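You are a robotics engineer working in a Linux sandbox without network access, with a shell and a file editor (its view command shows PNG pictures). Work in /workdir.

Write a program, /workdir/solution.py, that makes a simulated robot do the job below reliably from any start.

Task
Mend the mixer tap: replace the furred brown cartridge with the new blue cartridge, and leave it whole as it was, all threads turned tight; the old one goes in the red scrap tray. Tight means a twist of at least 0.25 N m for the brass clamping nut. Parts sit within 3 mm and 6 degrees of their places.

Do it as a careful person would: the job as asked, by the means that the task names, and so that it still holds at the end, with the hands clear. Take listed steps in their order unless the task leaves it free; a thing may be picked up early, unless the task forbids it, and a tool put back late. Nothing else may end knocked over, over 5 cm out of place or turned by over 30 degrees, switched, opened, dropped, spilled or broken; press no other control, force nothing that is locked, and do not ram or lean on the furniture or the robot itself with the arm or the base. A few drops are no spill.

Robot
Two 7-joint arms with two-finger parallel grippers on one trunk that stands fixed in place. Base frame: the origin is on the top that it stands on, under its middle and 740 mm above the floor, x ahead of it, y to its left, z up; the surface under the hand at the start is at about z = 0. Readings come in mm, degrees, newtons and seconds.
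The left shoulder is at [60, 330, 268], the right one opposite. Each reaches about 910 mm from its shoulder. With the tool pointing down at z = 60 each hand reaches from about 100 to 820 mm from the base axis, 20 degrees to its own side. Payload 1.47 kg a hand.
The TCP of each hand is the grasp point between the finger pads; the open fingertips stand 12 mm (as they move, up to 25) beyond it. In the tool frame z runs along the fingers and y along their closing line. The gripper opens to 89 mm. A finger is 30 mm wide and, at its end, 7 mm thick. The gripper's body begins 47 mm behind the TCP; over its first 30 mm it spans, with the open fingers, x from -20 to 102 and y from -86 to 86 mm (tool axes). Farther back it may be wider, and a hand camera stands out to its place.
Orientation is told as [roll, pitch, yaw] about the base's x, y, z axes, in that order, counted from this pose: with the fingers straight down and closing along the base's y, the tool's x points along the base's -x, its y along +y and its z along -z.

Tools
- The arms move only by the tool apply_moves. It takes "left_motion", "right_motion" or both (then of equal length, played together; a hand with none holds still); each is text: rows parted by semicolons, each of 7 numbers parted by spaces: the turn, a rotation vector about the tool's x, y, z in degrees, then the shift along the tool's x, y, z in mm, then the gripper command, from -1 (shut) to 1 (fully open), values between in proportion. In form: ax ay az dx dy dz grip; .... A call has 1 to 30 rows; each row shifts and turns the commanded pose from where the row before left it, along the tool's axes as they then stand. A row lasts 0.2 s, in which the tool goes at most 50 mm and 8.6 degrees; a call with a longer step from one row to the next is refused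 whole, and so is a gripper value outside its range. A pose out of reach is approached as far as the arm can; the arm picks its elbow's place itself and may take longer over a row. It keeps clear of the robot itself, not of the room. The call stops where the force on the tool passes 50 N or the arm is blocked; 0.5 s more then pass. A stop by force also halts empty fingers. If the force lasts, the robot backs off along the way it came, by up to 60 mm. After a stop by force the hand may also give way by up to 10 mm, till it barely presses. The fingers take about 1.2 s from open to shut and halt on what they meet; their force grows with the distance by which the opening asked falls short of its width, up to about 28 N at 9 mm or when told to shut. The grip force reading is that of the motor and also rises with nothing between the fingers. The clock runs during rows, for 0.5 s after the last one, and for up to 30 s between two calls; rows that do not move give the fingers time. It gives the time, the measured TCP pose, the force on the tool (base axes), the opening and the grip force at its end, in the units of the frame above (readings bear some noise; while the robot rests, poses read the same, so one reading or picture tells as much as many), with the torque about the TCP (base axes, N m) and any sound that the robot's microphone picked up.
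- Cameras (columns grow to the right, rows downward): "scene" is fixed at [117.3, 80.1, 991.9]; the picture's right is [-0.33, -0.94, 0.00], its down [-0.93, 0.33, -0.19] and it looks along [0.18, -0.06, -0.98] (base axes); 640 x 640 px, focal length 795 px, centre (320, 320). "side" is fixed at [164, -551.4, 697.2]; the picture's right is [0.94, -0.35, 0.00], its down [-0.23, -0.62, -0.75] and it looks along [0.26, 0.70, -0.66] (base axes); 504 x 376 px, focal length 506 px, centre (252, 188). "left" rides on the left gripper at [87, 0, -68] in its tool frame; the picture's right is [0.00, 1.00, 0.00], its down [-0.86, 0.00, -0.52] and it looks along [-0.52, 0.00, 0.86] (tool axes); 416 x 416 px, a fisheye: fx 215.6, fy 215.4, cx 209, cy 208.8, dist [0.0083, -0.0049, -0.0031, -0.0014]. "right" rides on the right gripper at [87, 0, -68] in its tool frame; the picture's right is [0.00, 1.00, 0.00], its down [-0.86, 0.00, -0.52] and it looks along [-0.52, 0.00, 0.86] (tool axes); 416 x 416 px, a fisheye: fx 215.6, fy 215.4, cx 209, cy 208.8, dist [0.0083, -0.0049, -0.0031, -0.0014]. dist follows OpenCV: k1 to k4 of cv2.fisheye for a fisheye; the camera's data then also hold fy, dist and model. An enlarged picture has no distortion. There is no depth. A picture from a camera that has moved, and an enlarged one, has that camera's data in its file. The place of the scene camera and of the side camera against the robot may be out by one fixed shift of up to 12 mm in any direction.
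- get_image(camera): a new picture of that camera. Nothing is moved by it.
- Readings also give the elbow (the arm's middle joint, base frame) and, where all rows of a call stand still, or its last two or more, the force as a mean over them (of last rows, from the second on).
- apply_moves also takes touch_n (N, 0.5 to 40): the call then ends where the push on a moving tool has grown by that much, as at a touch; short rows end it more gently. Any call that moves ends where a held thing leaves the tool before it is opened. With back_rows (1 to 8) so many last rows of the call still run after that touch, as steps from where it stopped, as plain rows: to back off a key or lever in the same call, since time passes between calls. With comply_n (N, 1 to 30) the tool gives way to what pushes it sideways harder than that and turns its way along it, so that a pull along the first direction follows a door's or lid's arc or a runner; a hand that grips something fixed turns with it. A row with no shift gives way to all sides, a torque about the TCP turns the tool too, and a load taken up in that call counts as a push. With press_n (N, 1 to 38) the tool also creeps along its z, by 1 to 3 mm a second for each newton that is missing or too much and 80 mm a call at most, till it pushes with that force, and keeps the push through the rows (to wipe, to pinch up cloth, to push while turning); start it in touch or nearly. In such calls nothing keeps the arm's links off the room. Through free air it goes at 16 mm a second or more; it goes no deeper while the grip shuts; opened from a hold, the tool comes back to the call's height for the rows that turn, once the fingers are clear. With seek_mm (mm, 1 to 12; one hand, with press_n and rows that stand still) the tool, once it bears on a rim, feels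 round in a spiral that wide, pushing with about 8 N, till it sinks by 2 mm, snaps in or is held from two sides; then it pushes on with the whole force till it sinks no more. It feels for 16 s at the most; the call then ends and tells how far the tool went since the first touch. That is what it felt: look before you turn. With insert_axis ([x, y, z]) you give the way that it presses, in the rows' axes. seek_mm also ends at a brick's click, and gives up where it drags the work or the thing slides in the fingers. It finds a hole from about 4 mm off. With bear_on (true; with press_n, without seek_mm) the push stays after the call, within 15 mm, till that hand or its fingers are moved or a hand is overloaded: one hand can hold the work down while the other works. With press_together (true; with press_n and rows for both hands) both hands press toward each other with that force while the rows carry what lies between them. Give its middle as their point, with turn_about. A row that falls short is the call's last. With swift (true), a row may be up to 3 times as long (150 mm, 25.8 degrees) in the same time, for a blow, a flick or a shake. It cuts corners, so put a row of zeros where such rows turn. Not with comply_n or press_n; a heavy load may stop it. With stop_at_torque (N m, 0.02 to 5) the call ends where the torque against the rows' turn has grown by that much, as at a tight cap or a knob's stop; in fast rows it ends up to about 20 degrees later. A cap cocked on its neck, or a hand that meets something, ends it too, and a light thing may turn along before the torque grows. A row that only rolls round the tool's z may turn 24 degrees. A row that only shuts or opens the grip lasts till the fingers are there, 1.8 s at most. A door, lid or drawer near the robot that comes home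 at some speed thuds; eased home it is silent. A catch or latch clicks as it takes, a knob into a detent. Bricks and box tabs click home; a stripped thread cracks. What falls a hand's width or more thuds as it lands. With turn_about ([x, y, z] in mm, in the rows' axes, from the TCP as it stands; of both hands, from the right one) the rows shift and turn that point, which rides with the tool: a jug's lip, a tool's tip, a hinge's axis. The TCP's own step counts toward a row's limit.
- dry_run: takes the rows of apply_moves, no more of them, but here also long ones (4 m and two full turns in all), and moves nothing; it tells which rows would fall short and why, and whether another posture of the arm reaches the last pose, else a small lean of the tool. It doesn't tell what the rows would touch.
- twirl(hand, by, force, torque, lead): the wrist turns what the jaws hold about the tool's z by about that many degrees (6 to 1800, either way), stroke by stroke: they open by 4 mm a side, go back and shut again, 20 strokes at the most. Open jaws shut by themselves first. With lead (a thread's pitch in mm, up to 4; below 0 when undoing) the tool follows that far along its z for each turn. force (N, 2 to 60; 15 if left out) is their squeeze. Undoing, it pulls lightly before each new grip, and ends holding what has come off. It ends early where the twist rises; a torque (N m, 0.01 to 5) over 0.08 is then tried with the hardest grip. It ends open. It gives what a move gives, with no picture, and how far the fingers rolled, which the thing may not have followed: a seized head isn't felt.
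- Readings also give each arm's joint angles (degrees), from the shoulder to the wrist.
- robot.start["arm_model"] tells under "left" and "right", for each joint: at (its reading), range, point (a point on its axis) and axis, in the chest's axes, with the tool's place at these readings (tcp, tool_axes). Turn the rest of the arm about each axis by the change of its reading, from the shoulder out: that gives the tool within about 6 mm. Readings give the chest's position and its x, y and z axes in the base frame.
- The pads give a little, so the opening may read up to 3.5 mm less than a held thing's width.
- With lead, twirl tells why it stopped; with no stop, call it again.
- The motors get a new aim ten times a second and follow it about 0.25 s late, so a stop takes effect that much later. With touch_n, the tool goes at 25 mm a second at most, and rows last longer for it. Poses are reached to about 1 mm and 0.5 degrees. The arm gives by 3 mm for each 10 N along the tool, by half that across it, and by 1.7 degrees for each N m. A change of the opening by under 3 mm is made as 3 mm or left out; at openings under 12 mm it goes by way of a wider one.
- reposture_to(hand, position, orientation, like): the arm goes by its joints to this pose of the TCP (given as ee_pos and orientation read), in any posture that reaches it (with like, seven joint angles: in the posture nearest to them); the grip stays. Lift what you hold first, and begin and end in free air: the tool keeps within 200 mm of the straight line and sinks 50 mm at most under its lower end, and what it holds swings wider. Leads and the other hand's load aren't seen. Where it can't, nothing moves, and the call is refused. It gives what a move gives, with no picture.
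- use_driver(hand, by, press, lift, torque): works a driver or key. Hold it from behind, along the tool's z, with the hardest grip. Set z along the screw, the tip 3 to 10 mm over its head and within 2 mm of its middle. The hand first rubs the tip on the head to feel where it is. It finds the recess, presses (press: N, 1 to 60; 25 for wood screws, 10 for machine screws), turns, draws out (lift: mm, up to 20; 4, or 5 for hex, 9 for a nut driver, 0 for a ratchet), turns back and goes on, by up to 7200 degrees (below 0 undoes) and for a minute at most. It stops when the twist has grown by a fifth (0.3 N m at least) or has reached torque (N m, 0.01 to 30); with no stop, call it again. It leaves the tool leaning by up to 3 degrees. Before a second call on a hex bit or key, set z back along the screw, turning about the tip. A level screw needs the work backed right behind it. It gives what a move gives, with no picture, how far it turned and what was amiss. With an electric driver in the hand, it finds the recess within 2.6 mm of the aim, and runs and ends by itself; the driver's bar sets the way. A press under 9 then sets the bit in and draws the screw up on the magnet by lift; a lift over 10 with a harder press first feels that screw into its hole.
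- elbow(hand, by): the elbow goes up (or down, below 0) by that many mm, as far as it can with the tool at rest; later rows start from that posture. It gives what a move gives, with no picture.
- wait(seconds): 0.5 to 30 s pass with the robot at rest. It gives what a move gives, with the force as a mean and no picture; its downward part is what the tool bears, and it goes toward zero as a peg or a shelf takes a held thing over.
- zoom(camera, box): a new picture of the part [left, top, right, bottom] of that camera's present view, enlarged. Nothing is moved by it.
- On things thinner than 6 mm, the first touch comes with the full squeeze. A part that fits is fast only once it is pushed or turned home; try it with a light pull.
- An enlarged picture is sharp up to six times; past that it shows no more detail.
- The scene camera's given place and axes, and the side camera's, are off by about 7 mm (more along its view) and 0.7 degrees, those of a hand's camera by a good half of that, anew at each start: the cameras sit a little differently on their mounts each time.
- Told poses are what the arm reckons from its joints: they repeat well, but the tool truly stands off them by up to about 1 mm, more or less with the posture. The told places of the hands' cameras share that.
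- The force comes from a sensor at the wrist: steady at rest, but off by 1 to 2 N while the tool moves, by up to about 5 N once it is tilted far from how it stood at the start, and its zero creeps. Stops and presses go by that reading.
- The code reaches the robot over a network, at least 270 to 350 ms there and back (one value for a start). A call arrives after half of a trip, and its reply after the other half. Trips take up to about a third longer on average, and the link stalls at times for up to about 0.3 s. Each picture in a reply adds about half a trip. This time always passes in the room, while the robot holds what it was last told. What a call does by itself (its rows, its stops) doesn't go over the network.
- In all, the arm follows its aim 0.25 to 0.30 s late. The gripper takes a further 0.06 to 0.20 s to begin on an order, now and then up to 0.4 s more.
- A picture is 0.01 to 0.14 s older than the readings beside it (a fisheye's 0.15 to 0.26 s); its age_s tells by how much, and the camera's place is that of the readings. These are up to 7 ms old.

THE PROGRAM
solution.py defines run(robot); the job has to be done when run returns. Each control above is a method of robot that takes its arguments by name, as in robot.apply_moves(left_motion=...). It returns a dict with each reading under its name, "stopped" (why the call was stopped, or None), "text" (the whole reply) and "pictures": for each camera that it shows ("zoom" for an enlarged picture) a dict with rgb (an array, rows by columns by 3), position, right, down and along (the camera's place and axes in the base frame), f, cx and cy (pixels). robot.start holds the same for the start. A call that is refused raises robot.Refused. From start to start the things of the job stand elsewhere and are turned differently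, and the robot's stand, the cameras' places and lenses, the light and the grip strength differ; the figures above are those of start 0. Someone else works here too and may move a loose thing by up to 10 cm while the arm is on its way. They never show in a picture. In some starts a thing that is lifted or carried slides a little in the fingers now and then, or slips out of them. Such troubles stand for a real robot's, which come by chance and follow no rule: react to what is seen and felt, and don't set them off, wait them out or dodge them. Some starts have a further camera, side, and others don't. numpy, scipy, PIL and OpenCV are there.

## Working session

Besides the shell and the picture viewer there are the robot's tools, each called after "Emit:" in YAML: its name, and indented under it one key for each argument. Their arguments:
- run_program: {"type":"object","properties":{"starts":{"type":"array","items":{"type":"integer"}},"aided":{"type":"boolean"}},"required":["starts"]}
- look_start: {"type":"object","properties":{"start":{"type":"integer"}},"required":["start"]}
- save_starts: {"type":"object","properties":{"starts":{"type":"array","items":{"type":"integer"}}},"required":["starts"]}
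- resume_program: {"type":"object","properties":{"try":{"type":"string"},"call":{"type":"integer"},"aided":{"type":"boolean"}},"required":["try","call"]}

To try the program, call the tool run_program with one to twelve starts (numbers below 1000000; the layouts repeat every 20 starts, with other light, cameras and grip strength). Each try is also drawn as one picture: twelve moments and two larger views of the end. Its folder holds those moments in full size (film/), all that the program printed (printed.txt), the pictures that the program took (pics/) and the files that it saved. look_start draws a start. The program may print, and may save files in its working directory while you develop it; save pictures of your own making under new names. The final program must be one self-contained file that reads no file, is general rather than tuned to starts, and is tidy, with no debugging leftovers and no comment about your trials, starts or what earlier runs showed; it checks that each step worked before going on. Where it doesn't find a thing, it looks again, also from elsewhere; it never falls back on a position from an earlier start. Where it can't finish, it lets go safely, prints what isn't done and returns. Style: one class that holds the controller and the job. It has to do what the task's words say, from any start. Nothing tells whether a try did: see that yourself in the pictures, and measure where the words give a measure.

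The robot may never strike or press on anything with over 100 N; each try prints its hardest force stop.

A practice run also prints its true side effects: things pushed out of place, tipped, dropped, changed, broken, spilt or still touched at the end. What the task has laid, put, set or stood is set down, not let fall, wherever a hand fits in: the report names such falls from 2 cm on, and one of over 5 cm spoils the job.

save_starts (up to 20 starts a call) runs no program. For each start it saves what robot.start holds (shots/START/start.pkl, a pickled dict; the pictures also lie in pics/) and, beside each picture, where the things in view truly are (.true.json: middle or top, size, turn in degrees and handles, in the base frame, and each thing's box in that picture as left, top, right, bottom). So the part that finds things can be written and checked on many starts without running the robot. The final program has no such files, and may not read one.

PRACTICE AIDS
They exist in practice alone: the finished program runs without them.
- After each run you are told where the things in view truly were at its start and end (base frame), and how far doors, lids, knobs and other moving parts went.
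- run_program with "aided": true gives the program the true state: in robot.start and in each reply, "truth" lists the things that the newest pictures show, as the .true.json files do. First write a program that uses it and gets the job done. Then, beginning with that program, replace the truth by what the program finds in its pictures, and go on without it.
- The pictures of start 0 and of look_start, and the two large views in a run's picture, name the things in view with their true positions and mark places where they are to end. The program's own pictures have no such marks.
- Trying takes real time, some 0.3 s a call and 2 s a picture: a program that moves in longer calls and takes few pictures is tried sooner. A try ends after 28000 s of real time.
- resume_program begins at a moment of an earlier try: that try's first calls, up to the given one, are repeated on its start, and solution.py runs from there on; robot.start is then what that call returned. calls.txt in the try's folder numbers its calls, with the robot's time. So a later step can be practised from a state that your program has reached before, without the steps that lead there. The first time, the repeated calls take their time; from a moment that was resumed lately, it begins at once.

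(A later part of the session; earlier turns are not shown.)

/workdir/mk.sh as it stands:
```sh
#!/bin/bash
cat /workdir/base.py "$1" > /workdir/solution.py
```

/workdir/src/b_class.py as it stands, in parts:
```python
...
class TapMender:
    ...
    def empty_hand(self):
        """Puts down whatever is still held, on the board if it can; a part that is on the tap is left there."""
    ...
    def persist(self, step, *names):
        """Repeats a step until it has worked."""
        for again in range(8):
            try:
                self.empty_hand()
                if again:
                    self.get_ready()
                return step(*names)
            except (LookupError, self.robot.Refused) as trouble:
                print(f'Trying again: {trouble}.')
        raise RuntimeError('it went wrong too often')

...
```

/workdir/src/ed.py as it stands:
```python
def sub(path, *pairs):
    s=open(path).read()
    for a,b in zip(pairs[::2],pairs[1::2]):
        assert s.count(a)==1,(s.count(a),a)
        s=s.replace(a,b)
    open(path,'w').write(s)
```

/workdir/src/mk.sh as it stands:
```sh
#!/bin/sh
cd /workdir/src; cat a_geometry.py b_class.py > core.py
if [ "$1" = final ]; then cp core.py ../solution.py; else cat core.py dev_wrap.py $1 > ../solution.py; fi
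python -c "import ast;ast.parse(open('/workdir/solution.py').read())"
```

View /workdir/v/a.png

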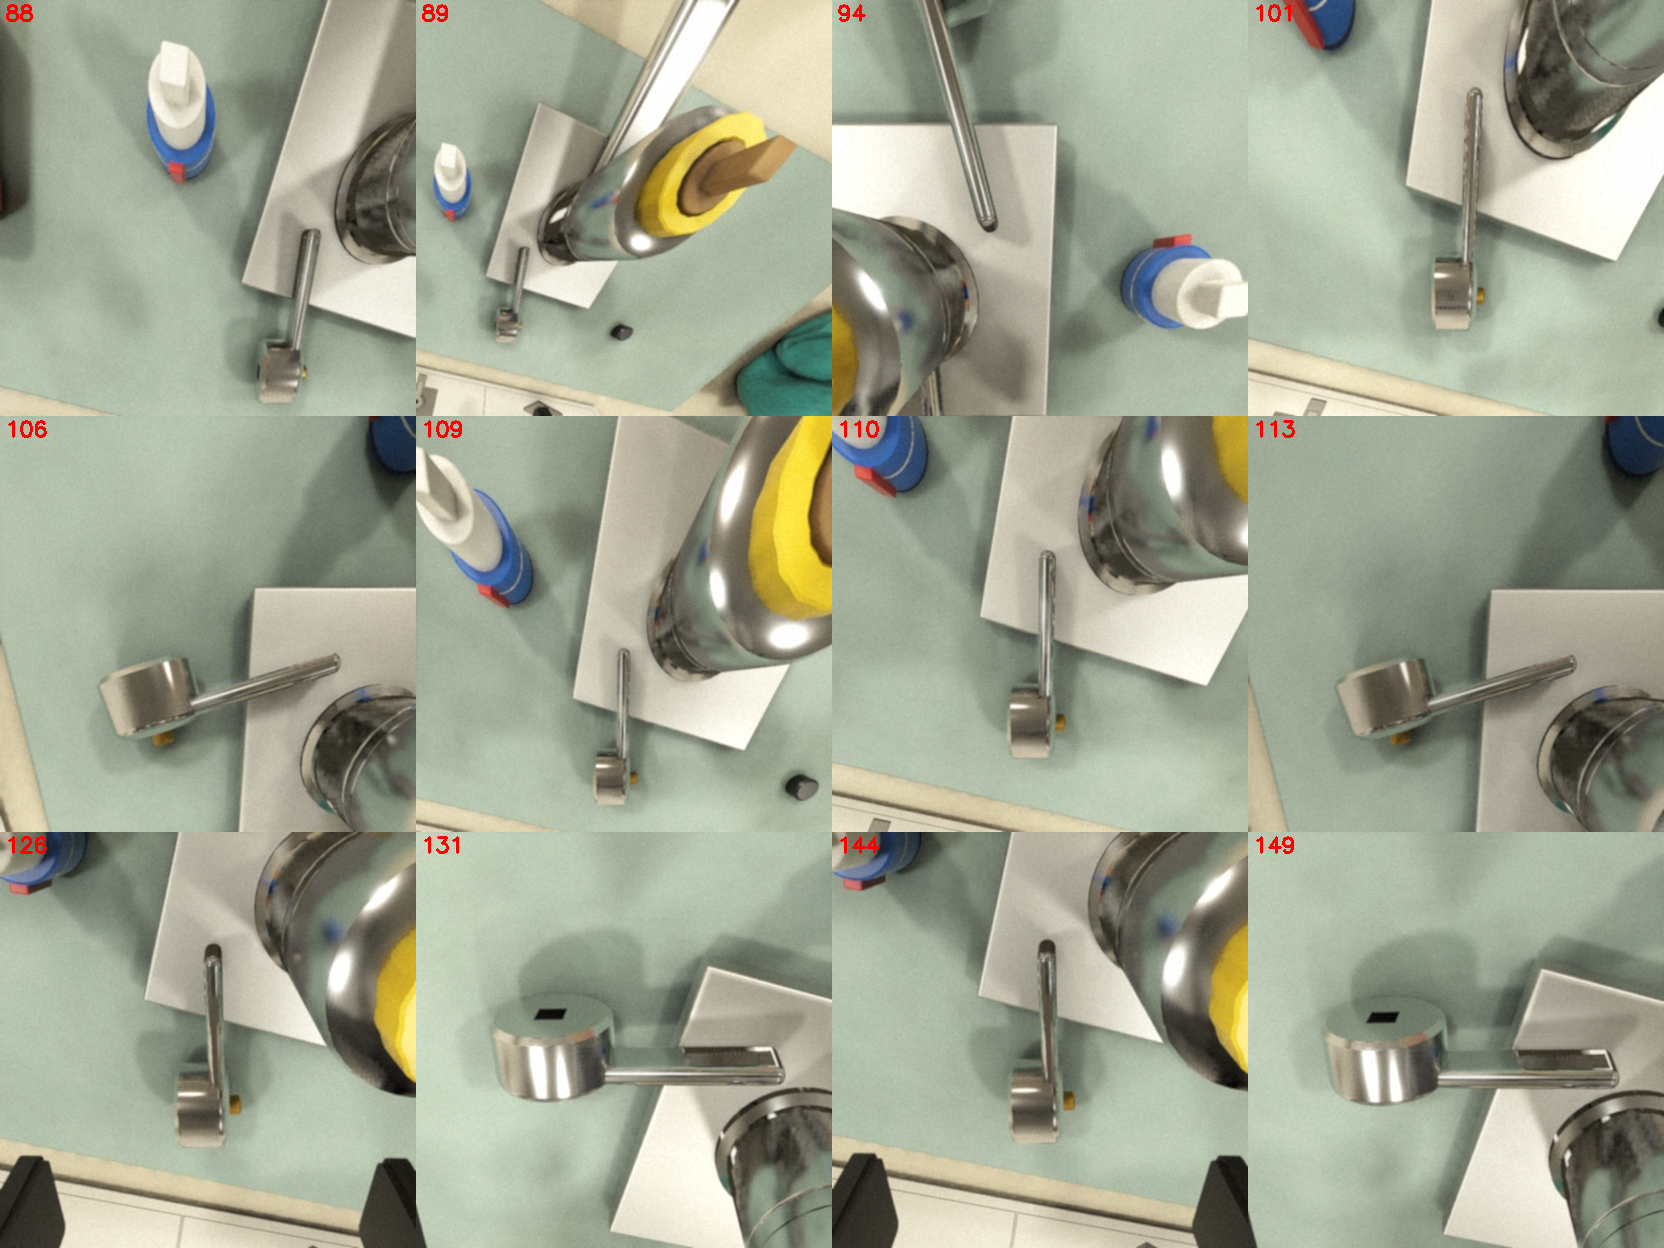

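```bash
cd /workdir/src; python - <<'E'
from ed import sub
sub('b_class.py', """        for again in range(8):
            try:
                self.empty_hand()""", """        for again in range(12):
            try:
                self.empty_hand()""")
E
./mk.sh final; cp ../solution.py final_v2.py; awk 'length>120' ../solution.py | wc -l; grep -nE "open\(|truth|pickle|imwrite|savez" ../solution.py; python -m pyflakes ../solution.py 2>&1 | head; wc -l ../solution.py; md5sum ../solution.py
```

```text
0
python3.13: No module named pyflakes
1412 ../solution.py
fec3ddeda523a9d8826358867493b9a0  ../solution.py
```

Emit:
run_program:
  starts: [200,201,202,203,204,205,206,207,208,209,210,219]

```text
start 200: the program ran to its end; ended at 771 s after 420 calls; force stops 0; side effects: none; picture: runs/035_start200/film.png
truly, at the start (base frame, mm): new blue cartridge middle [232.0, -4.0, 49.0], turned 58.0 degrees; yellow limit ring middle [305.0, 135.0, 129.0], turned -90.0 degrees; chrome dome cover middle [305.0, 135.0, 102.0], turned -90.0 degrees; chrome tap lever middle [276.0, 135.0, 152.0], turned -90.0 degrees; black lever cap middle [305.0, 135.0, 169.0], turned -90.0 degrees; red scrap tray top [231.0, -95.0, 14.0], turned 168.0 degrees; tap body middle [281.0, 135.0, 52.0], turned -90.0 degrees; tap leaflet middle [605.0, 80.0, 133.0], turned -87.0 degrees; red scrap tray middle [231.0, -95.0, 25.0], turned 168.0 degrees; tap service board middle [340.0, 135.0, 5.0], turned -90.0 degrees; orange towel middle [342.0, -319.0, 23.0], its own corners [[318.0, -363.0, 3.0], [451.0, -435.0, 11.0], [455.0, -369.0, 25.0], [205.0, -308.0, 3.0]], 26% lying open; teal work t-shirt middle [361.0, 594.0, 46.0], its own corners (two of the hem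, then the upper outer ends) [[404.0, 692.0, 2.0], [385.0, 660.0, 1.0], [321.0, 691.0, 31.0], [335.0, 690.0, 4.0]], the middle of its top edge [339.0, 535.0, 79.0], 12% lying open
truly, at the end (base frame, mm): new blue cartridge middle [303.0, 134.0, 113.0], turned -91.0 degrees; yellow limit ring middle [304.0, 135.0, 129.0], turned -91.0 degrees; chrome dome cover middle [305.0, 135.0, 102.0], turned -92.0 degrees; chrome tap lever middle [276.0, 135.0, 152.0], turned -90.0 degrees; black lever cap middle [305.0, 135.0, 169.0], turned -87.0 degrees; furred brown cartridge middle [230.0, -96.0, 53.0], turned -75.0 degrees; red scrap tray top [231.0, -95.0, 14.0], turned 168.0 degrees; red scrap tray middle [231.0, -95.0, 25.0], turned 168.0 degrees; tap body middle [281.0, 135.0, 52.0], turned -90.0 degrees; orange towel middle [342.0, -319.0, 23.0], its own corners [[318.0, -363.0, 3.0], [451.0, -435.0, 11.0], [455.0, -369.0, 25.0], [205.0, -308.0, 3.0]], 26% lying open; tap service board middle [340.0, 135.0, 5.0], turned -90.0 degrees
The tap is mended and the old cartridge is in the tray.

start 201: the program ran to its end; ended at 754 s after 429 calls; force stops 0; side effects: none; picture: runs/035_start201/film.png
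truly, at the start (base frame, mm): new blue cartridge middle [317.0, 5.0, 49.0], turned -132.0 degrees; yellow limit ring middle [305.0, 135.0, 129.0], turned -90.0 degrees; chrome dome cover middle [305.0, 135.0, 102.0], turned -90.0 degrees; chrome tap lever middle [276.0, 135.0, 152.0], turned -90.0 degrees; black lever cap middle [305.0, 135.0, 169.0], turned -90.0 degrees; red scrap tray top [330.0, -127.0, 14.0], turned -90.0 degrees; tap leaflet middle [615.0, 181.0, 133.0], turned -90.0 degrees; tap body middle [281.0, 135.0, 52.0], turned -90.0 degrees; red scrap tray middle [330.0, -127.0, 25.0], turned -90.0 degrees; tap service board middle [340.0, 135.0, 5.0], turned -90.0 degrees
truly, at the end (base frame, mm): new blue cartridge middle [302.0, 135.0, 113.0], turned -93.0 degrees; yellow limit ring middle [304.0, 135.0, 129.0], turned -92.0 degrees; chrome dome cover middle [305.0, 135.0, 102.0], turned -101.0 degrees; chrome tap lever middle [276.0, 135.0, 152.0], turned -91.0 degrees; black lever cap middle [305.0, 135.0, 169.0], turned -94.0 degrees; furred brown cartridge middle [330.0, -129.0, 53.0], turned -76.0 degrees; red scrap tray top [330.0, -127.0, 14.0], turned -90.0 degrees; red scrap tray middle [330.0, -127.0, 25.0], turned -90.0 degrees; orange towel middle [342.0, -320.0, 23.0], its own corners [[318.0, -364.0, 3.0], [451.0, -435.0, 11.0], [455.0, -369.0, 25.0], [205.0, -308.0, 3.0]], 26% lying open; tap body middle [281.0, 135.0, 52.0], turned -91.0 degrees; tap service board middle [340.0, 135.0, 5.0], turned -90.0 degrees
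The tap is mended and the old cartridge is in the tray.

start 202: the program ran to its end; ended at 800 s after 426 calls; force stops 0; side effects: none; picture: runs/035_start202/film.png
truly, at the start (base frame, mm): new blue cartridge middle [308.0, 26.0, 49.0], turned 30.0 degrees; yellow limit ring middle [305.0, 185.0, 129.0], turned -90.0 degrees; chrome dome cover middle [305.0, 185.0, 102.0], turned -90.0 degrees; chrome tap lever middle [276.0, 185.0, 152.0], turned -90.0 degrees; black lever cap middle [305.0, 185.0, 169.0], turned -90.0 degrees; red scrap tray top [181.0, -19.0, 12.0], turned -62.0 degrees; tap body middle [281.0, 185.0, 52.0], turned -90.0 degrees; tap leaflet middle [598.0, 186.0, 133.0], turned -90.0 degrees; teal work t-shirt middle [361.0, 644.0, 46.0], its own corners (two of the hem, then the upper outer ends) [[404.0, 742.0, 2.0], [385.0, 710.0, 1.0], [321.0, 740.0, 31.0], [336.0, 740.0, 4.0]], the middle of its top edge [339.0, 585.0, 79.0], 12% lying open; tap service board middle [340.0, 185.0, 5.0], turned -90.0 degrees; red scrap tray middle [179.0, -19.0, 23.0], turned -62.0 degrees
truly, at the end (base frame, mm): new blue cartridge middle [304.0, 185.0, 113.0], turned -90.0 degrees; yellow limit ring middle [305.0, 186.0, 129.0], turned -90.0 degrees; chrome dome cover middle [305.0, 186.0, 102.0], turned -90.0 degrees; chrome tap lever middle [277.0, 186.0, 152.0], turned -90.0 degrees; black lever cap middle [305.0, 186.0, 169.0], turned -85.0 degrees; furred brown cartridge middle [172.0, -19.0, 50.0], turned -80.0 degrees; red scrap tray top [180.0, -19.0, 12.0], turned -62.0 degrees; red scrap tray middle [179.0, -19.0, 23.0], turned -62.0 degrees; tap body middle [282.0, 186.0, 52.0], turned -90.0 degrees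; tap service board middle [340.0, 185.0, 5.0], turned -90.0 degrees; orange towel middle [342.0, -270.0, 23.0], its own corners [[318.0, -314.0, 3.0], [451.0, -385.0, 11.0], [455.0, -319.0, 25.0], [205.0, -258.0, 3.0]], 26% lying open
The tap is mended and the old cartridge is in the tray.

start 203: the program ran to its end; ended at 756 s after 409 calls; force stops 0; side effects: none; picture: runs/035_start203/film.png
truly, at the start (base frame, mm): new blue cartridge middle [245.0, -106.0, 49.0], turned 60.0 degrees; yellow limit ring middle [255.0, 85.0, 129.0], turned -90.0 degrees; chrome dome cover middle [255.0, 85.0, 102.0], turned -90.0 degrees; chrome tap lever middle [226.0, 85.0, 152.0], turned -90.0 degrees; black lever cap middle [255.0, 85.0, 169.0], turned -90.0 degrees; red scrap tray top [121.0, -68.0, 11.0], turned 75.0 degrees; tap leaflet middle [549.0, 64.0, 133.0], turned -92.0 degrees; tap body middle [231.0, 85.0, 52.0], turned -90.0 degrees; tap service board middle [290.0, 85.0, 5.0], turned -90.0 degrees; teal work t-shirt middle [311.0, 544.0, 46.0], its own corners (two of the hem, then the upper outer ends) [[354.0, 642.0, 2.0], [335.0, 610.0, 1.0], [271.0, 641.0, 31.0], [285.0, 640.0, 4.0]], the middle of its top edge [289.0, 485.0, 79.0], 12% lying open
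truly, at the end (base frame, mm): new blue cartridge middle [254.0, 85.0, 113.0], turned -91.0 degrees; yellow limit ring middle [256.0, 85.0, 129.0], turned -89.0 degrees; chrome dome cover middle [255.0, 85.0, 102.0], turned -88.0 degrees; chrome tap lever middle [227.0, 85.0, 152.0], turned -90.0 degrees; black lever cap middle [255.0, 85.0, 169.0], turned -91.0 degrees; furred brown cartridge middle [112.0, -70.0, 49.0], turned -83.0 degrees; red scrap tray top [120.0, -68.0, 11.0], turned 75.0 degrees; red scrap tray middle [119.0, -68.0, 22.0], turned 75.0 degrees; tap body middle [232.0, 85.0, 52.0], turned -90.0 degrees; tap service board middle [290.0, 85.0, 5.0], turned -90.0 degrees; orange towel middle [292.0, -369.0, 23.0], its own corners [[268.0, -413.0, 3.0], [401.0, -485.0, 11.0], [405.0, -419.0, 25.0], [155.0, -358.0, 3.0]], 26% lying open
The tap is mended and the old cartridge is in the tray.

start 204: the program ran to its end; ended at 747 s after 417 calls; force stops 0; side effects: none; picture: runs/035_start204/film.png
truly, at the start (base frame, mm): new blue cartridge middle [182.0, 7.0, 39.0], turned -13.0 degrees; yellow limit ring middle [305.0, 135.0, 129.0], turned -90.0 degrees; chrome dome cover middle [305.0, 135.0, 102.0], turned -90.0 degrees; chrome tap lever middle [276.0, 135.0, 152.0], turned -90.0 degrees; black lever cap middle [305.0, 135.0, 169.0], turned -90.0 degrees; red scrap tray top [312.0, -99.0, 14.0], turned 180.0 degrees; tap body middle [281.0, 135.0, 52.0], turned -90.0 degrees; red scrap tray middle [312.0, -99.0, 25.0], turned 180.0 degrees; tap service board middle [340.0, 135.0, 5.0], turned -90.0 degrees; tap leaflet middle [609.0, 151.0, 133.0], turned -92.0 degrees; teal work t-shirt middle [361.0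, 594.0, 46.0], its own corners (two of the hem, then the upper outer ends) [[404.0, 692.0, 2.0], [385.0, 660.0, 1.0], [321.0, 691.0, 31.0], [335.0, 690.0, 4.0]], the middle of its top edge [339.0, 535.0, 79.0], 12% lying open
truly, at the end (base frame, mm): new blue cartridge middle [303.0, 134.0, 113.0], turned -91.0 degrees; yellow limit ring middle [305.0, 135.0, 129.0], turned -89.0 degrees; chrome dome cover middle [305.0, 135.0, 102.0], turned -90.0 degrees; chrome tap lever middle [276.0, 135.0, 152.0], turned -90.0 degrees; black lever cap middle [305.0, 135.0, 169.0], turned -89.0 degrees; furred brown cartridge middle [311.0, -100.0, 53.0], turned -76.0 degrees; red scrap tray top [312.0, -99.0, 14.0], turned 180.0 degrees; red scrap tray middle [312.0, -99.0, 25.0], turned 180.0 degrees; orange towel middle [342.0, -319.0, 23.0], its own corners [[318.0, -363.0, 3.0], [451.0, -435.0, 11.0], [455.0, -369.0, 25.0], [205.0, -308.0, 3.0]], 26% lying open; tap body middle [281.0, 135.0, 52.0], turned -90.0 degrees; tap service board middle [340.0, 135.0, 5.0], turned -90.0 degrees; tap leaflet middle [609.0, 151.0, 133.0], turned -92.0 degrees
The tap is mended and the old cartridge is in the tray.

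start 205: the program ran to its end; ended at 775 s after 433 calls; force stops 0; side effects: none; picture: runs/035_start205/film.png
truly, at the start (base frame, mm): new blue cartridge middle [328.0, 78.0, 49.0], turned 58.0 degrees; yellow limit ring middle [305.0, 185.0, 129.0], turned -90.0 degrees; chrome dome cover middle [305.0, 185.0, 102.0], turned -90.0 degrees; chrome tap lever middle [276.0, 185.0, 152.0], turned -90.0 degrees; black lever cap middle [305.0, 185.0, 169.0], turned -90.0 degrees; red scrap tray top [191.0, -11.0, 13.0], turned 166.0 degrees; teal work t-shirt middle [361.0, 644.0, 46.0], its own corners (two of the hem, then the upper outer ends) [[404.0, 742.0, 2.0], [385.0, 710.0, 1.0], [321.0, 741.0, 31.0], [335.0, 740.0, 4.0]], the middle of its top edge [339.0, 585.0, 79.0], 12% lying open; tap leaflet middle [612.0, 169.0, 133.0], turned -90.0 degrees; tap body middle [281.0, 185.0, 52.0], turned -90.0 degrees; tap service board middle [340.0, 185.0, 5.0], turned -90.0 degrees; red scrap tray middle [190.0, -11.0, 24.0], turned 166.0 degrees
truly, at the end (base frame, mm): new blue cartridge middle [303.0, 185.0, 113.0], turned -93.0 degrees; yellow limit ring middle [304.0, 185.0, 129.0], turned -105.0 degrees; chrome dome cover middle [304.0, 185.0, 102.0], turned -92.0 degrees; chrome tap lever middle [276.0, 186.0, 152.0], turned -92.0 degrees; black lever cap middle [304.0, 185.0, 169.0], turned -93.0 degrees; furred brown cartridge middle [179.0, -12.0, 51.0], turned -84.0 degrees; red scrap tray top [190.0, -11.0, 13.0], turned 166.0 degrees; red scrap tray middle [189.0, -11.0, 24.0], turned 166.0 degrees; tap body middle [281.0, 186.0, 52.0], turned -91.0 degrees; tap service board middle [340.0, 185.0, 5.0], turned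 -90.0 degrees; orange towel middle [342.0, -269.0, 23.0], its own corners [[318.0, -313.0, 3.0], [451.0, -385.0, 11.0], [455.0, -319.0, 25.0], [205.0, -258.0, 3.0]], 26% lying open
The tap is mended and the old cartridge is in the tray.

start 206: the program ran to its end; ended at 849 s after 446 calls; force stops 0; side effects: none; picture: runs/035_start206/film.png
truly, at the start (base frame, mm): new blue cartridge middle [204.0, 34.0, 49.0], turned -83.0 degrees; yellow limit ring middle [305.0, 135.0, 129.0], turned -90.0 degrees; chrome dome cover middle [305.0, 135.0, 102.0], turned -90.0 degrees; chrome tap lever middle [276.0, 135.0, 152.0], turned -90.0 degrees; black lever cap middle [305.0, 135.0, 169.0], turned -90.0 degrees; red scrap tray top [330.0, -127.0, 14.0], turned -90.0 degrees; red scrap tray middle [330.0, -127.0, 25.0], turned -90.0 degrees; tap body middle [281.0, 135.0, 52.0], turned -90.0 degrees; tap leaflet middle [607.0, 130.0, 133.0], turned -93.0 degrees; tap service board middle [340.0, 135.0, 5.0], turned -90.0 degrees; orange towel middle [342.0, -320.0, 23.0], its own corners [[318.0, -364.0, 3.0], [451.0, -435.0, 11.0], [455.0, -369.0, 25.0], [205.0, -308.0, 3.0]], 26% lying open
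truly, at the end (base frame, mm): new blue cartridge middle [304.0, 135.0, 113.0], turned -90.0 degrees; yellow limit ring middle [305.0, 136.0, 129.0], turned -79.0 degrees; chrome dome cover middle [305.0, 136.0, 102.0], turned -88.0 degrees; chrome tap lever middle [277.0, 135.0, 152.0], turned -89.0 degrees; black lever cap middle [305.0, 136.0, 169.0], turned -92.0 degrees; furred brown cartridge middle [329.0, -127.0, 53.0], turned -75.0 degrees; red scrap tray top [330.0, -127.0, 14.0], turned -90.0 degrees; red scrap tray middle [330.0, -127.0, 25.0], turned -90.0 degrees; orange towel middle [342.0, -320.0, 23.0], its own corners [[318.0, -364.0, 3.0], [451.0, -435.0, 11.0], [455.0, -369.0, 25.0], [205.0, -308.0, 3.0]], 26% lying open; tap body middle [282.0, 136.0, 52.0], turned -89.0 degrees; tap service board middle [340.0, 135.0, 5.0], turned -90.0 degrees; tap leaflet middle [607.0, 130.0, 133.0], turned -93.0 degrees
Trying again: the fingers missed the limit ring.
The tap is mended and the old cartridge is in the tray.

start 207: the program ran to its end; ended at 786 s after 425 calls; force stops 0; side effects: none; picture: runs/035_start207/film.png
truly, at the start (base frame, mm): new blue cartridge middle [278.0, -66.0, 49.0], turned -102.0 degrees; yellow limit ring middle [255.0, 85.0, 129.0], turned -90.0 degrees; chrome dome cover middle [255.0, 85.0, 102.0], turned -90.0 degrees; chrome tap lever middle [226.0, 85.0, 152.0], turned -90.0 degrees; black lever cap middle [255.0, 85.0, 169.0], turned -90.0 degrees; red scrap tray top [174.0, -88.0, 14.0], turned -33.0 degrees; tap leaflet middle [562.0, 137.0, 133.0], turned -91.0 degrees; tap body middle [231.0, 85.0, 52.0], turned -90.0 degrees; tap service board middle [290.0, 85.0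, 5.0], turned -90.0 degrees; red scrap tray middle [174.0, -88.0, 25.0], turned -33.0 degrees; orange towel middle [292.0, -369.0, 23.0], its own corners [[268.0, -413.0, 3.0], [401.0, -485.0, 11.0], [405.0, -419.0, 25.0], [155.0, -358.0, 3.0]], 26% lying open
truly, at the end (base frame, mm): new blue cartridge middle [253.0, 85.0, 113.0], turned -91.0 degrees; yellow limit ring middle [255.0, 84.0, 129.0], turned -91.0 degrees; chrome dome cover middle [255.0, 85.0, 102.0], turned -90.0 degrees; chrome tap lever middle [226.0, 85.0, 152.0], turned -90.0 degrees; black lever cap middle [255.0, 85.0, 169.0], turned -88.0 degrees; furred brown cartridge middle [173.0, -89.0, 53.0], turned -75.0 degrees; red scrap tray top [174.0, -88.0, 14.0], turned -33.0 degrees; red scrap tray middle [174.0, -88.0, 25.0], turned -33.0 degrees; tap body middle [231.0, 85.0, 52.0], turned -91.0 degrees; tap service board middle [290.0, 85.0, 5.0], turned -90.0 degrees; orange towel middle [292.0, -369.0, 23.0], its own corners [[268.0, -413.0, 3.0], [401.0, -485.0, 11.0], [405.0, -419.0, 25.0], [155.0, -358.0, 3.0]], 26% lying open
The tap is mended and the old cartridge is in the tray.

start 208: the program ran to its end; ended at 903 s after 476 calls; force stops 0; side effects: none; picture: runs/035_start208/film.png
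truly, at the start (base frame, mm): new blue cartridge middle [313.0, 71.0, 49.0], turned 96.0 degrees; yellow limit ring middle [305.0, 185.0, 129.0], turned -90.0 degrees; chrome dome cover middle [305.0, 185.0, 102.0], turned -90.0 degrees; chrome tap lever middle [276.0, 185.0, 152.0], turned -90.0 degrees; black lever cap middle [305.0, 185.0, 169.0], turned -90.0 degrees; red scrap tray top [330.0, -77.0, 14.0], turned -90.0 degrees; red scrap tray middle [330.0, -77.0, 25.0], turned -90.0 degrees; tap leaflet middle [605.0, 175.0, 133.0], turned -90.0 degrees; tap body middle [281.0, 185.0, 52.0], turned -90.0 degrees; orange towel middle [342.0, -270.0, 23.0], its own corners [[318.0, -314.0, 3.0], [451.0, -385.0, 11.0], [455.0, -319.0, 25.0], [205.0, -258.0, 3.0]], 26% lying open; tap service board middle [340.0, 185.0, 5.0], turned -90.0 degrees; teal work t-shirt middle [361.0, 644.0, 46.0], its own corners (two of the hem, then the upper outer ends) [[404.0, 742.0, 2.0], [385.0, 710.0, 1.0], [321.0, 740.0, 31.0], [336.0, 740.0, 4.0]], the middle of its top edge [339.0, 585.0, 79.0], 12% lying open
truly, at the end (base frame, mm): new blue cartridge middle [303.0, 184.0, 113.0], turned -90.0 degrees; yellow limit ring middle [305.0, 185.0, 129.0], turned -90.0 degrees; chrome dome cover middle [305.0, 185.0, 102.0], turned -90.0 degrees; chrome tap lever middle [277.0, 183.0, 152.0], turned -87.0 degrees; black lever cap middle [305.0, 185.0, 169.0], turned -115.0 degrees; furred brown cartridge middle [329.0, -77.0, 53.0], turned -69.0 degrees; red scrap tray top [330.0, -77.0, 14.0], turned -90.0 degrees; red scrap tray middle [330.0, -77.0, 25.0], turned -90.0 degrees; orange towel middle [342.0, -270.0, 23.0], its own corners [[318.0, -314.0, 3.0], [451.0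, -385.0, 11.0], [455.0, -319.0, 25.0], [205.0, -258.0, 3.0]], 26% lying open; tap body middle [282.0, 185.0, 52.0], turned -90.0 degrees; tap service board middle [340.0, 185.0, 5.0], turned -90.0 degrees; tap leaflet middle [605.0, 175.0, 133.0], turned -90.0 degrees
Trying again: the new cartridge slipped out of the fingers.
Trying again: the lever cap slipped out of the fingers.
The tap is mended and the old cartridge is in the tray.

start 209: the program ran to its end; ended at 803 s after 425 calls; force stops 0; side effects: none; picture: runs/035_start209/film.png
truly, at the start (base frame, mm): new blue cartridge middle [202.0, -35.0, 49.0], turned 48.0 degrees; yellow limit ring middle [305.0, 135.0, 129.0], turned -90.0 degrees; chrome dome cover middle [305.0, 135.0, 102.0], turned -90.0 degrees; chrome tap lever middle [276.0, 135.0, 152.0], turned -90.0 degrees; black lever cap middle [305.0, 135.0, 169.0], turned -90.0 degrees; red scrap tray top [330.0, -127.0, 14.0], turned -90.0 degrees; red scrap tray middle [330.0, -127.0, 25.0], turned -90.0 degrees; tap body middle [281.0, 135.0, 52.0], turned -90.0 degrees; orange towel middle [342.0, -319.0, 23.0], its own corners [[318.0, -363.0, 3.0], [451.0, -435.0, 11.0], [455.0, -369.0, 25.0], [205.0, -308.0, 3.0]], 26% lying open; tap service board middle [340.0, 135.0, 5.0], turned -90.0 degrees; tap leaflet middle [597.0, 104.0, 133.0], turned -91.0 degrees
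truly, at the end (base frame, mm): new blue cartridge middle [303.0, 135.0, 113.0], turned -91.0 degrees; yellow limit ring middle [304.0, 135.0, 129.0], turned -90.0 degrees; chrome dome cover middle [305.0, 135.0, 102.0], turned -89.0 degrees; chrome tap lever middle [276.0, 135.0, 152.0], turned -89.0 degrees; black lever cap middle [305.0, 135.0, 169.0], turned -92.0 degrees; furred brown cartridge middle [330.0, -128.0, 53.0], turned -76.0 degrees; red scrap tray top [330.0, -127.0, 14.0], turned -90.0 degrees; red scrap tray middle [330.0, -127.0, 25.0], turned -90.0 degrees; orange towel middle [342.0, -319.0, 23.0], its own corners [[318.0, -363.0, 3.0], [451.0, -435.0, 11.0], [455.0, -369.0, 25.0], [205.0, -308.0, 3.0]], 26% lying open; tap body middle [281.0, 135.0, 52.0], turned -90.0 degrees; tap service board middle [340.0, 135.0, 5.0], turned -90.0 degrees; tap leaflet middle [597.0, 104.0, 133.0], turned -91.0 degrees
The tap is mended and the old cartridge is in the tray.

start 210: the program ran to its end; ended at 770 s after 421 calls; force stops 0; side effects: none; picture: runs/035_start210/film.png
truly, at the start (base frame, mm): new blue cartridge middle [292.0, 13.0, 49.0], turned 122.0 degrees; yellow limit ring middle [305.0, 135.0, 129.0], turned -90.0 degrees; chrome dome cover middle [305.0, 135.0, 102.0], turned -90.0 degrees; chrome tap lever middle [276.0, 135.0, 152.0], turned -90.0 degrees; black lever cap middle [305.0, 135.0, 169.0], turned -90.0 degrees; red scrap tray top [330.0, -127.0, 14.0], turned -90.0 degrees; tap body middle [281.0, 135.0, 52.0], turned -90.0 degrees; tap service board middle [340.0, 135.0, 5.0], turned -90.0 degrees; tap leaflet middle [603.0, 108.0, 133.0], turned -90.0 degrees; red scrap tray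 middle [330.0, -127.0, 25.0], turned -90.0 degrees; teal work t-shirt middle [361.0, 594.0, 46.0], its own corners (two of the hem, then the upper outer ends) [[404.0, 692.0, 2.0], [385.0, 660.0, 1.0], [321.0, 691.0, 31.0], [335.0, 690.0, 4.0]], the middle of its top edge [339.0, 535.0, 79.0], 12% lying open
truly, at the end (base frame, mm): new blue cartridge middle [303.0, 135.0, 113.0], turned -91.0 degrees; yellow limit ring middle [304.0, 135.0, 129.0], turned -92.0 degrees; chrome dome cover middle [305.0, 135.0, 102.0], turned -89.0 degrees; chrome tap lever middle [276.0, 135.0, 152.0], turned -90.0 degrees; black lever cap middle [305.0, 135.0, 169.0], turned -93.0 degrees; furred brown cartridge middle [330.0, -126.0, 53.0], turned -74.0 degrees; red scrap tray top [330.0, -127.0, 14.0], turned -90.0 degrees; red scrap tray middle [330.0, -127.0, 25.0], turned -90.0 degrees; orange towel middle [342.0, -319.0, 23.0], its own corners [[318.0, -363.0, 3.0], [451.0, -435.0, 11.0], [455.0, -369.0, 25.0], [205.0, -308.0, 3.0]], 26% lying open; tap body middle [281.0, 136.0, 52.0], turned -91.0 degrees; tap service board middle [340.0, 135.0, 5.0], turned -90.0 degrees; tap leaflet middle [603.0, 108.0, 133.0], turned -90.0 degrees
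The tap is mended and the old cartridge is in the tray.

start 219: the program ran to its end; ended at 897 s after 473 calls; force stops 0; side effects: none; picture: runs/035_start219/film.png
truly, at the start (base frame, mm): new blue cartridge middle [132.0, 31.0, 16.0], turned 90.0 degrees; yellow limit ring middle [305.0, 135.0, 129.0], turned -90.0 degrees; chrome dome cover middle [305.0, 135.0, 102.0], turned -90.0 degrees; chrome tap lever middle [276.0, 135.0, 152.0], turned -90.0 degrees; black lever cap middle [305.0, 135.0, 169.0], turned -90.0 degrees; red scrap tray top [326.0, -91.0, 14.0], turned -105.0 degrees; tap body middle [281.0, 135.0, 52.0], turned -90.0 degrees; tap leaflet middle [608.0, 218.0, 133.0], turned -93.0 degrees; tap service board middle [340.0, 135.0, 5.0], turned -90.0 degrees; red scrap tray middle [326.0, -91.0, 25.0], turned -105.0 degrees; teal work t-shirt middle [361.0, 594.0, 46.0], its own corners (two of the hem, then the upper outer ends) [[404.0, 692.0, 2.0], [385.0, 660.0, 1.0], [321.0, 691.0, 31.0], [335.0, 690.0, 4.0]], the middle of its top edge [339.0, 535.0, 79.0], 12% lying open
truly, at the end (base frame, mm): new blue cartridge middle [304.0, 135.0, 113.0], turned -90.0 degrees; yellow limit ring middle [306.0, 134.0, 129.0], turned -90.0 degrees; chrome dome cover middle [305.0, 135.0, 102.0], turned -86.0 degrees; chrome tap lever middle [277.0, 135.0, 152.0], turned -89.0 degrees; black lever cap middle [305.0, 135.0, 169.0], turned -89.0 degrees; furred brown cartridge middle [325.0, -91.0, 53.0], turned -76.0 degrees; red scrap tray top [326.0, -91.0, 14.0], turned -105.0 degrees; red scrap tray middle [326.0, -91.0, 25.0], turned -105.0 degrees; tap body middle [282.0, 135.0, 52.0], turned -90.0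 degrees; orange towel middle [342.0, -319.0, 23.0], its own corners [[318.0, -363.0, 3.0], [451.0, -435.0, 11.0], [455.0, -369.0, 25.0], [205.0, -308.0, 3.0]], 26% lying open; tap service board middle [340.0, 135.0, 5.0], turned -90.0 degrees
The tap is mended and the old cartridge is in the tray.
```

```bash
cd /workdir/runs; ls 035_start208 035_start208/pics | head -30; sed -n 330,350p 035_start208/calls.txt | cut -c1-260
```

```text
035_start208:
calls.txt
film
film.png
pics
printed.txt
solution.py

035_start208/pics:
000_left.json
000_left.png
000_right.json
000_right.png
000_scene.json
000_scene.png
000_side.json
000_side.png
006_left.json
006_left.png
009_zoom.json
009_zoom.png
010_zoom.json
010_zoom.png
012_zoom.json
012_zoom.png
014_zoom.json
014_zoom.png
016_zoom.json
016_zoom.png
018_zoom.json
330 636.6 s zoom
331 637.4 s zoom
332 639.4 s apply_moves
333 640.5 s apply_moves
334 646.9 s apply_moves
335 649.4 s apply_moves
336 651.4 s apply_moves
337 652.9 s apply_moves
338 654.4 s apply_moves
339 655.9 s apply_moves
340 656.3 s zoom
341 657.3 s dry_run
342 659.6 s apply_moves
343 661.0 s apply_moves
344 661.4 s zoom
345 662.5 s dry_run
346 665.4 s apply_moves
347 665.8 s zoom
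348 667.0 s dry_run
349 670.2 s apply_moves
350 672.9 s apply_moves
```

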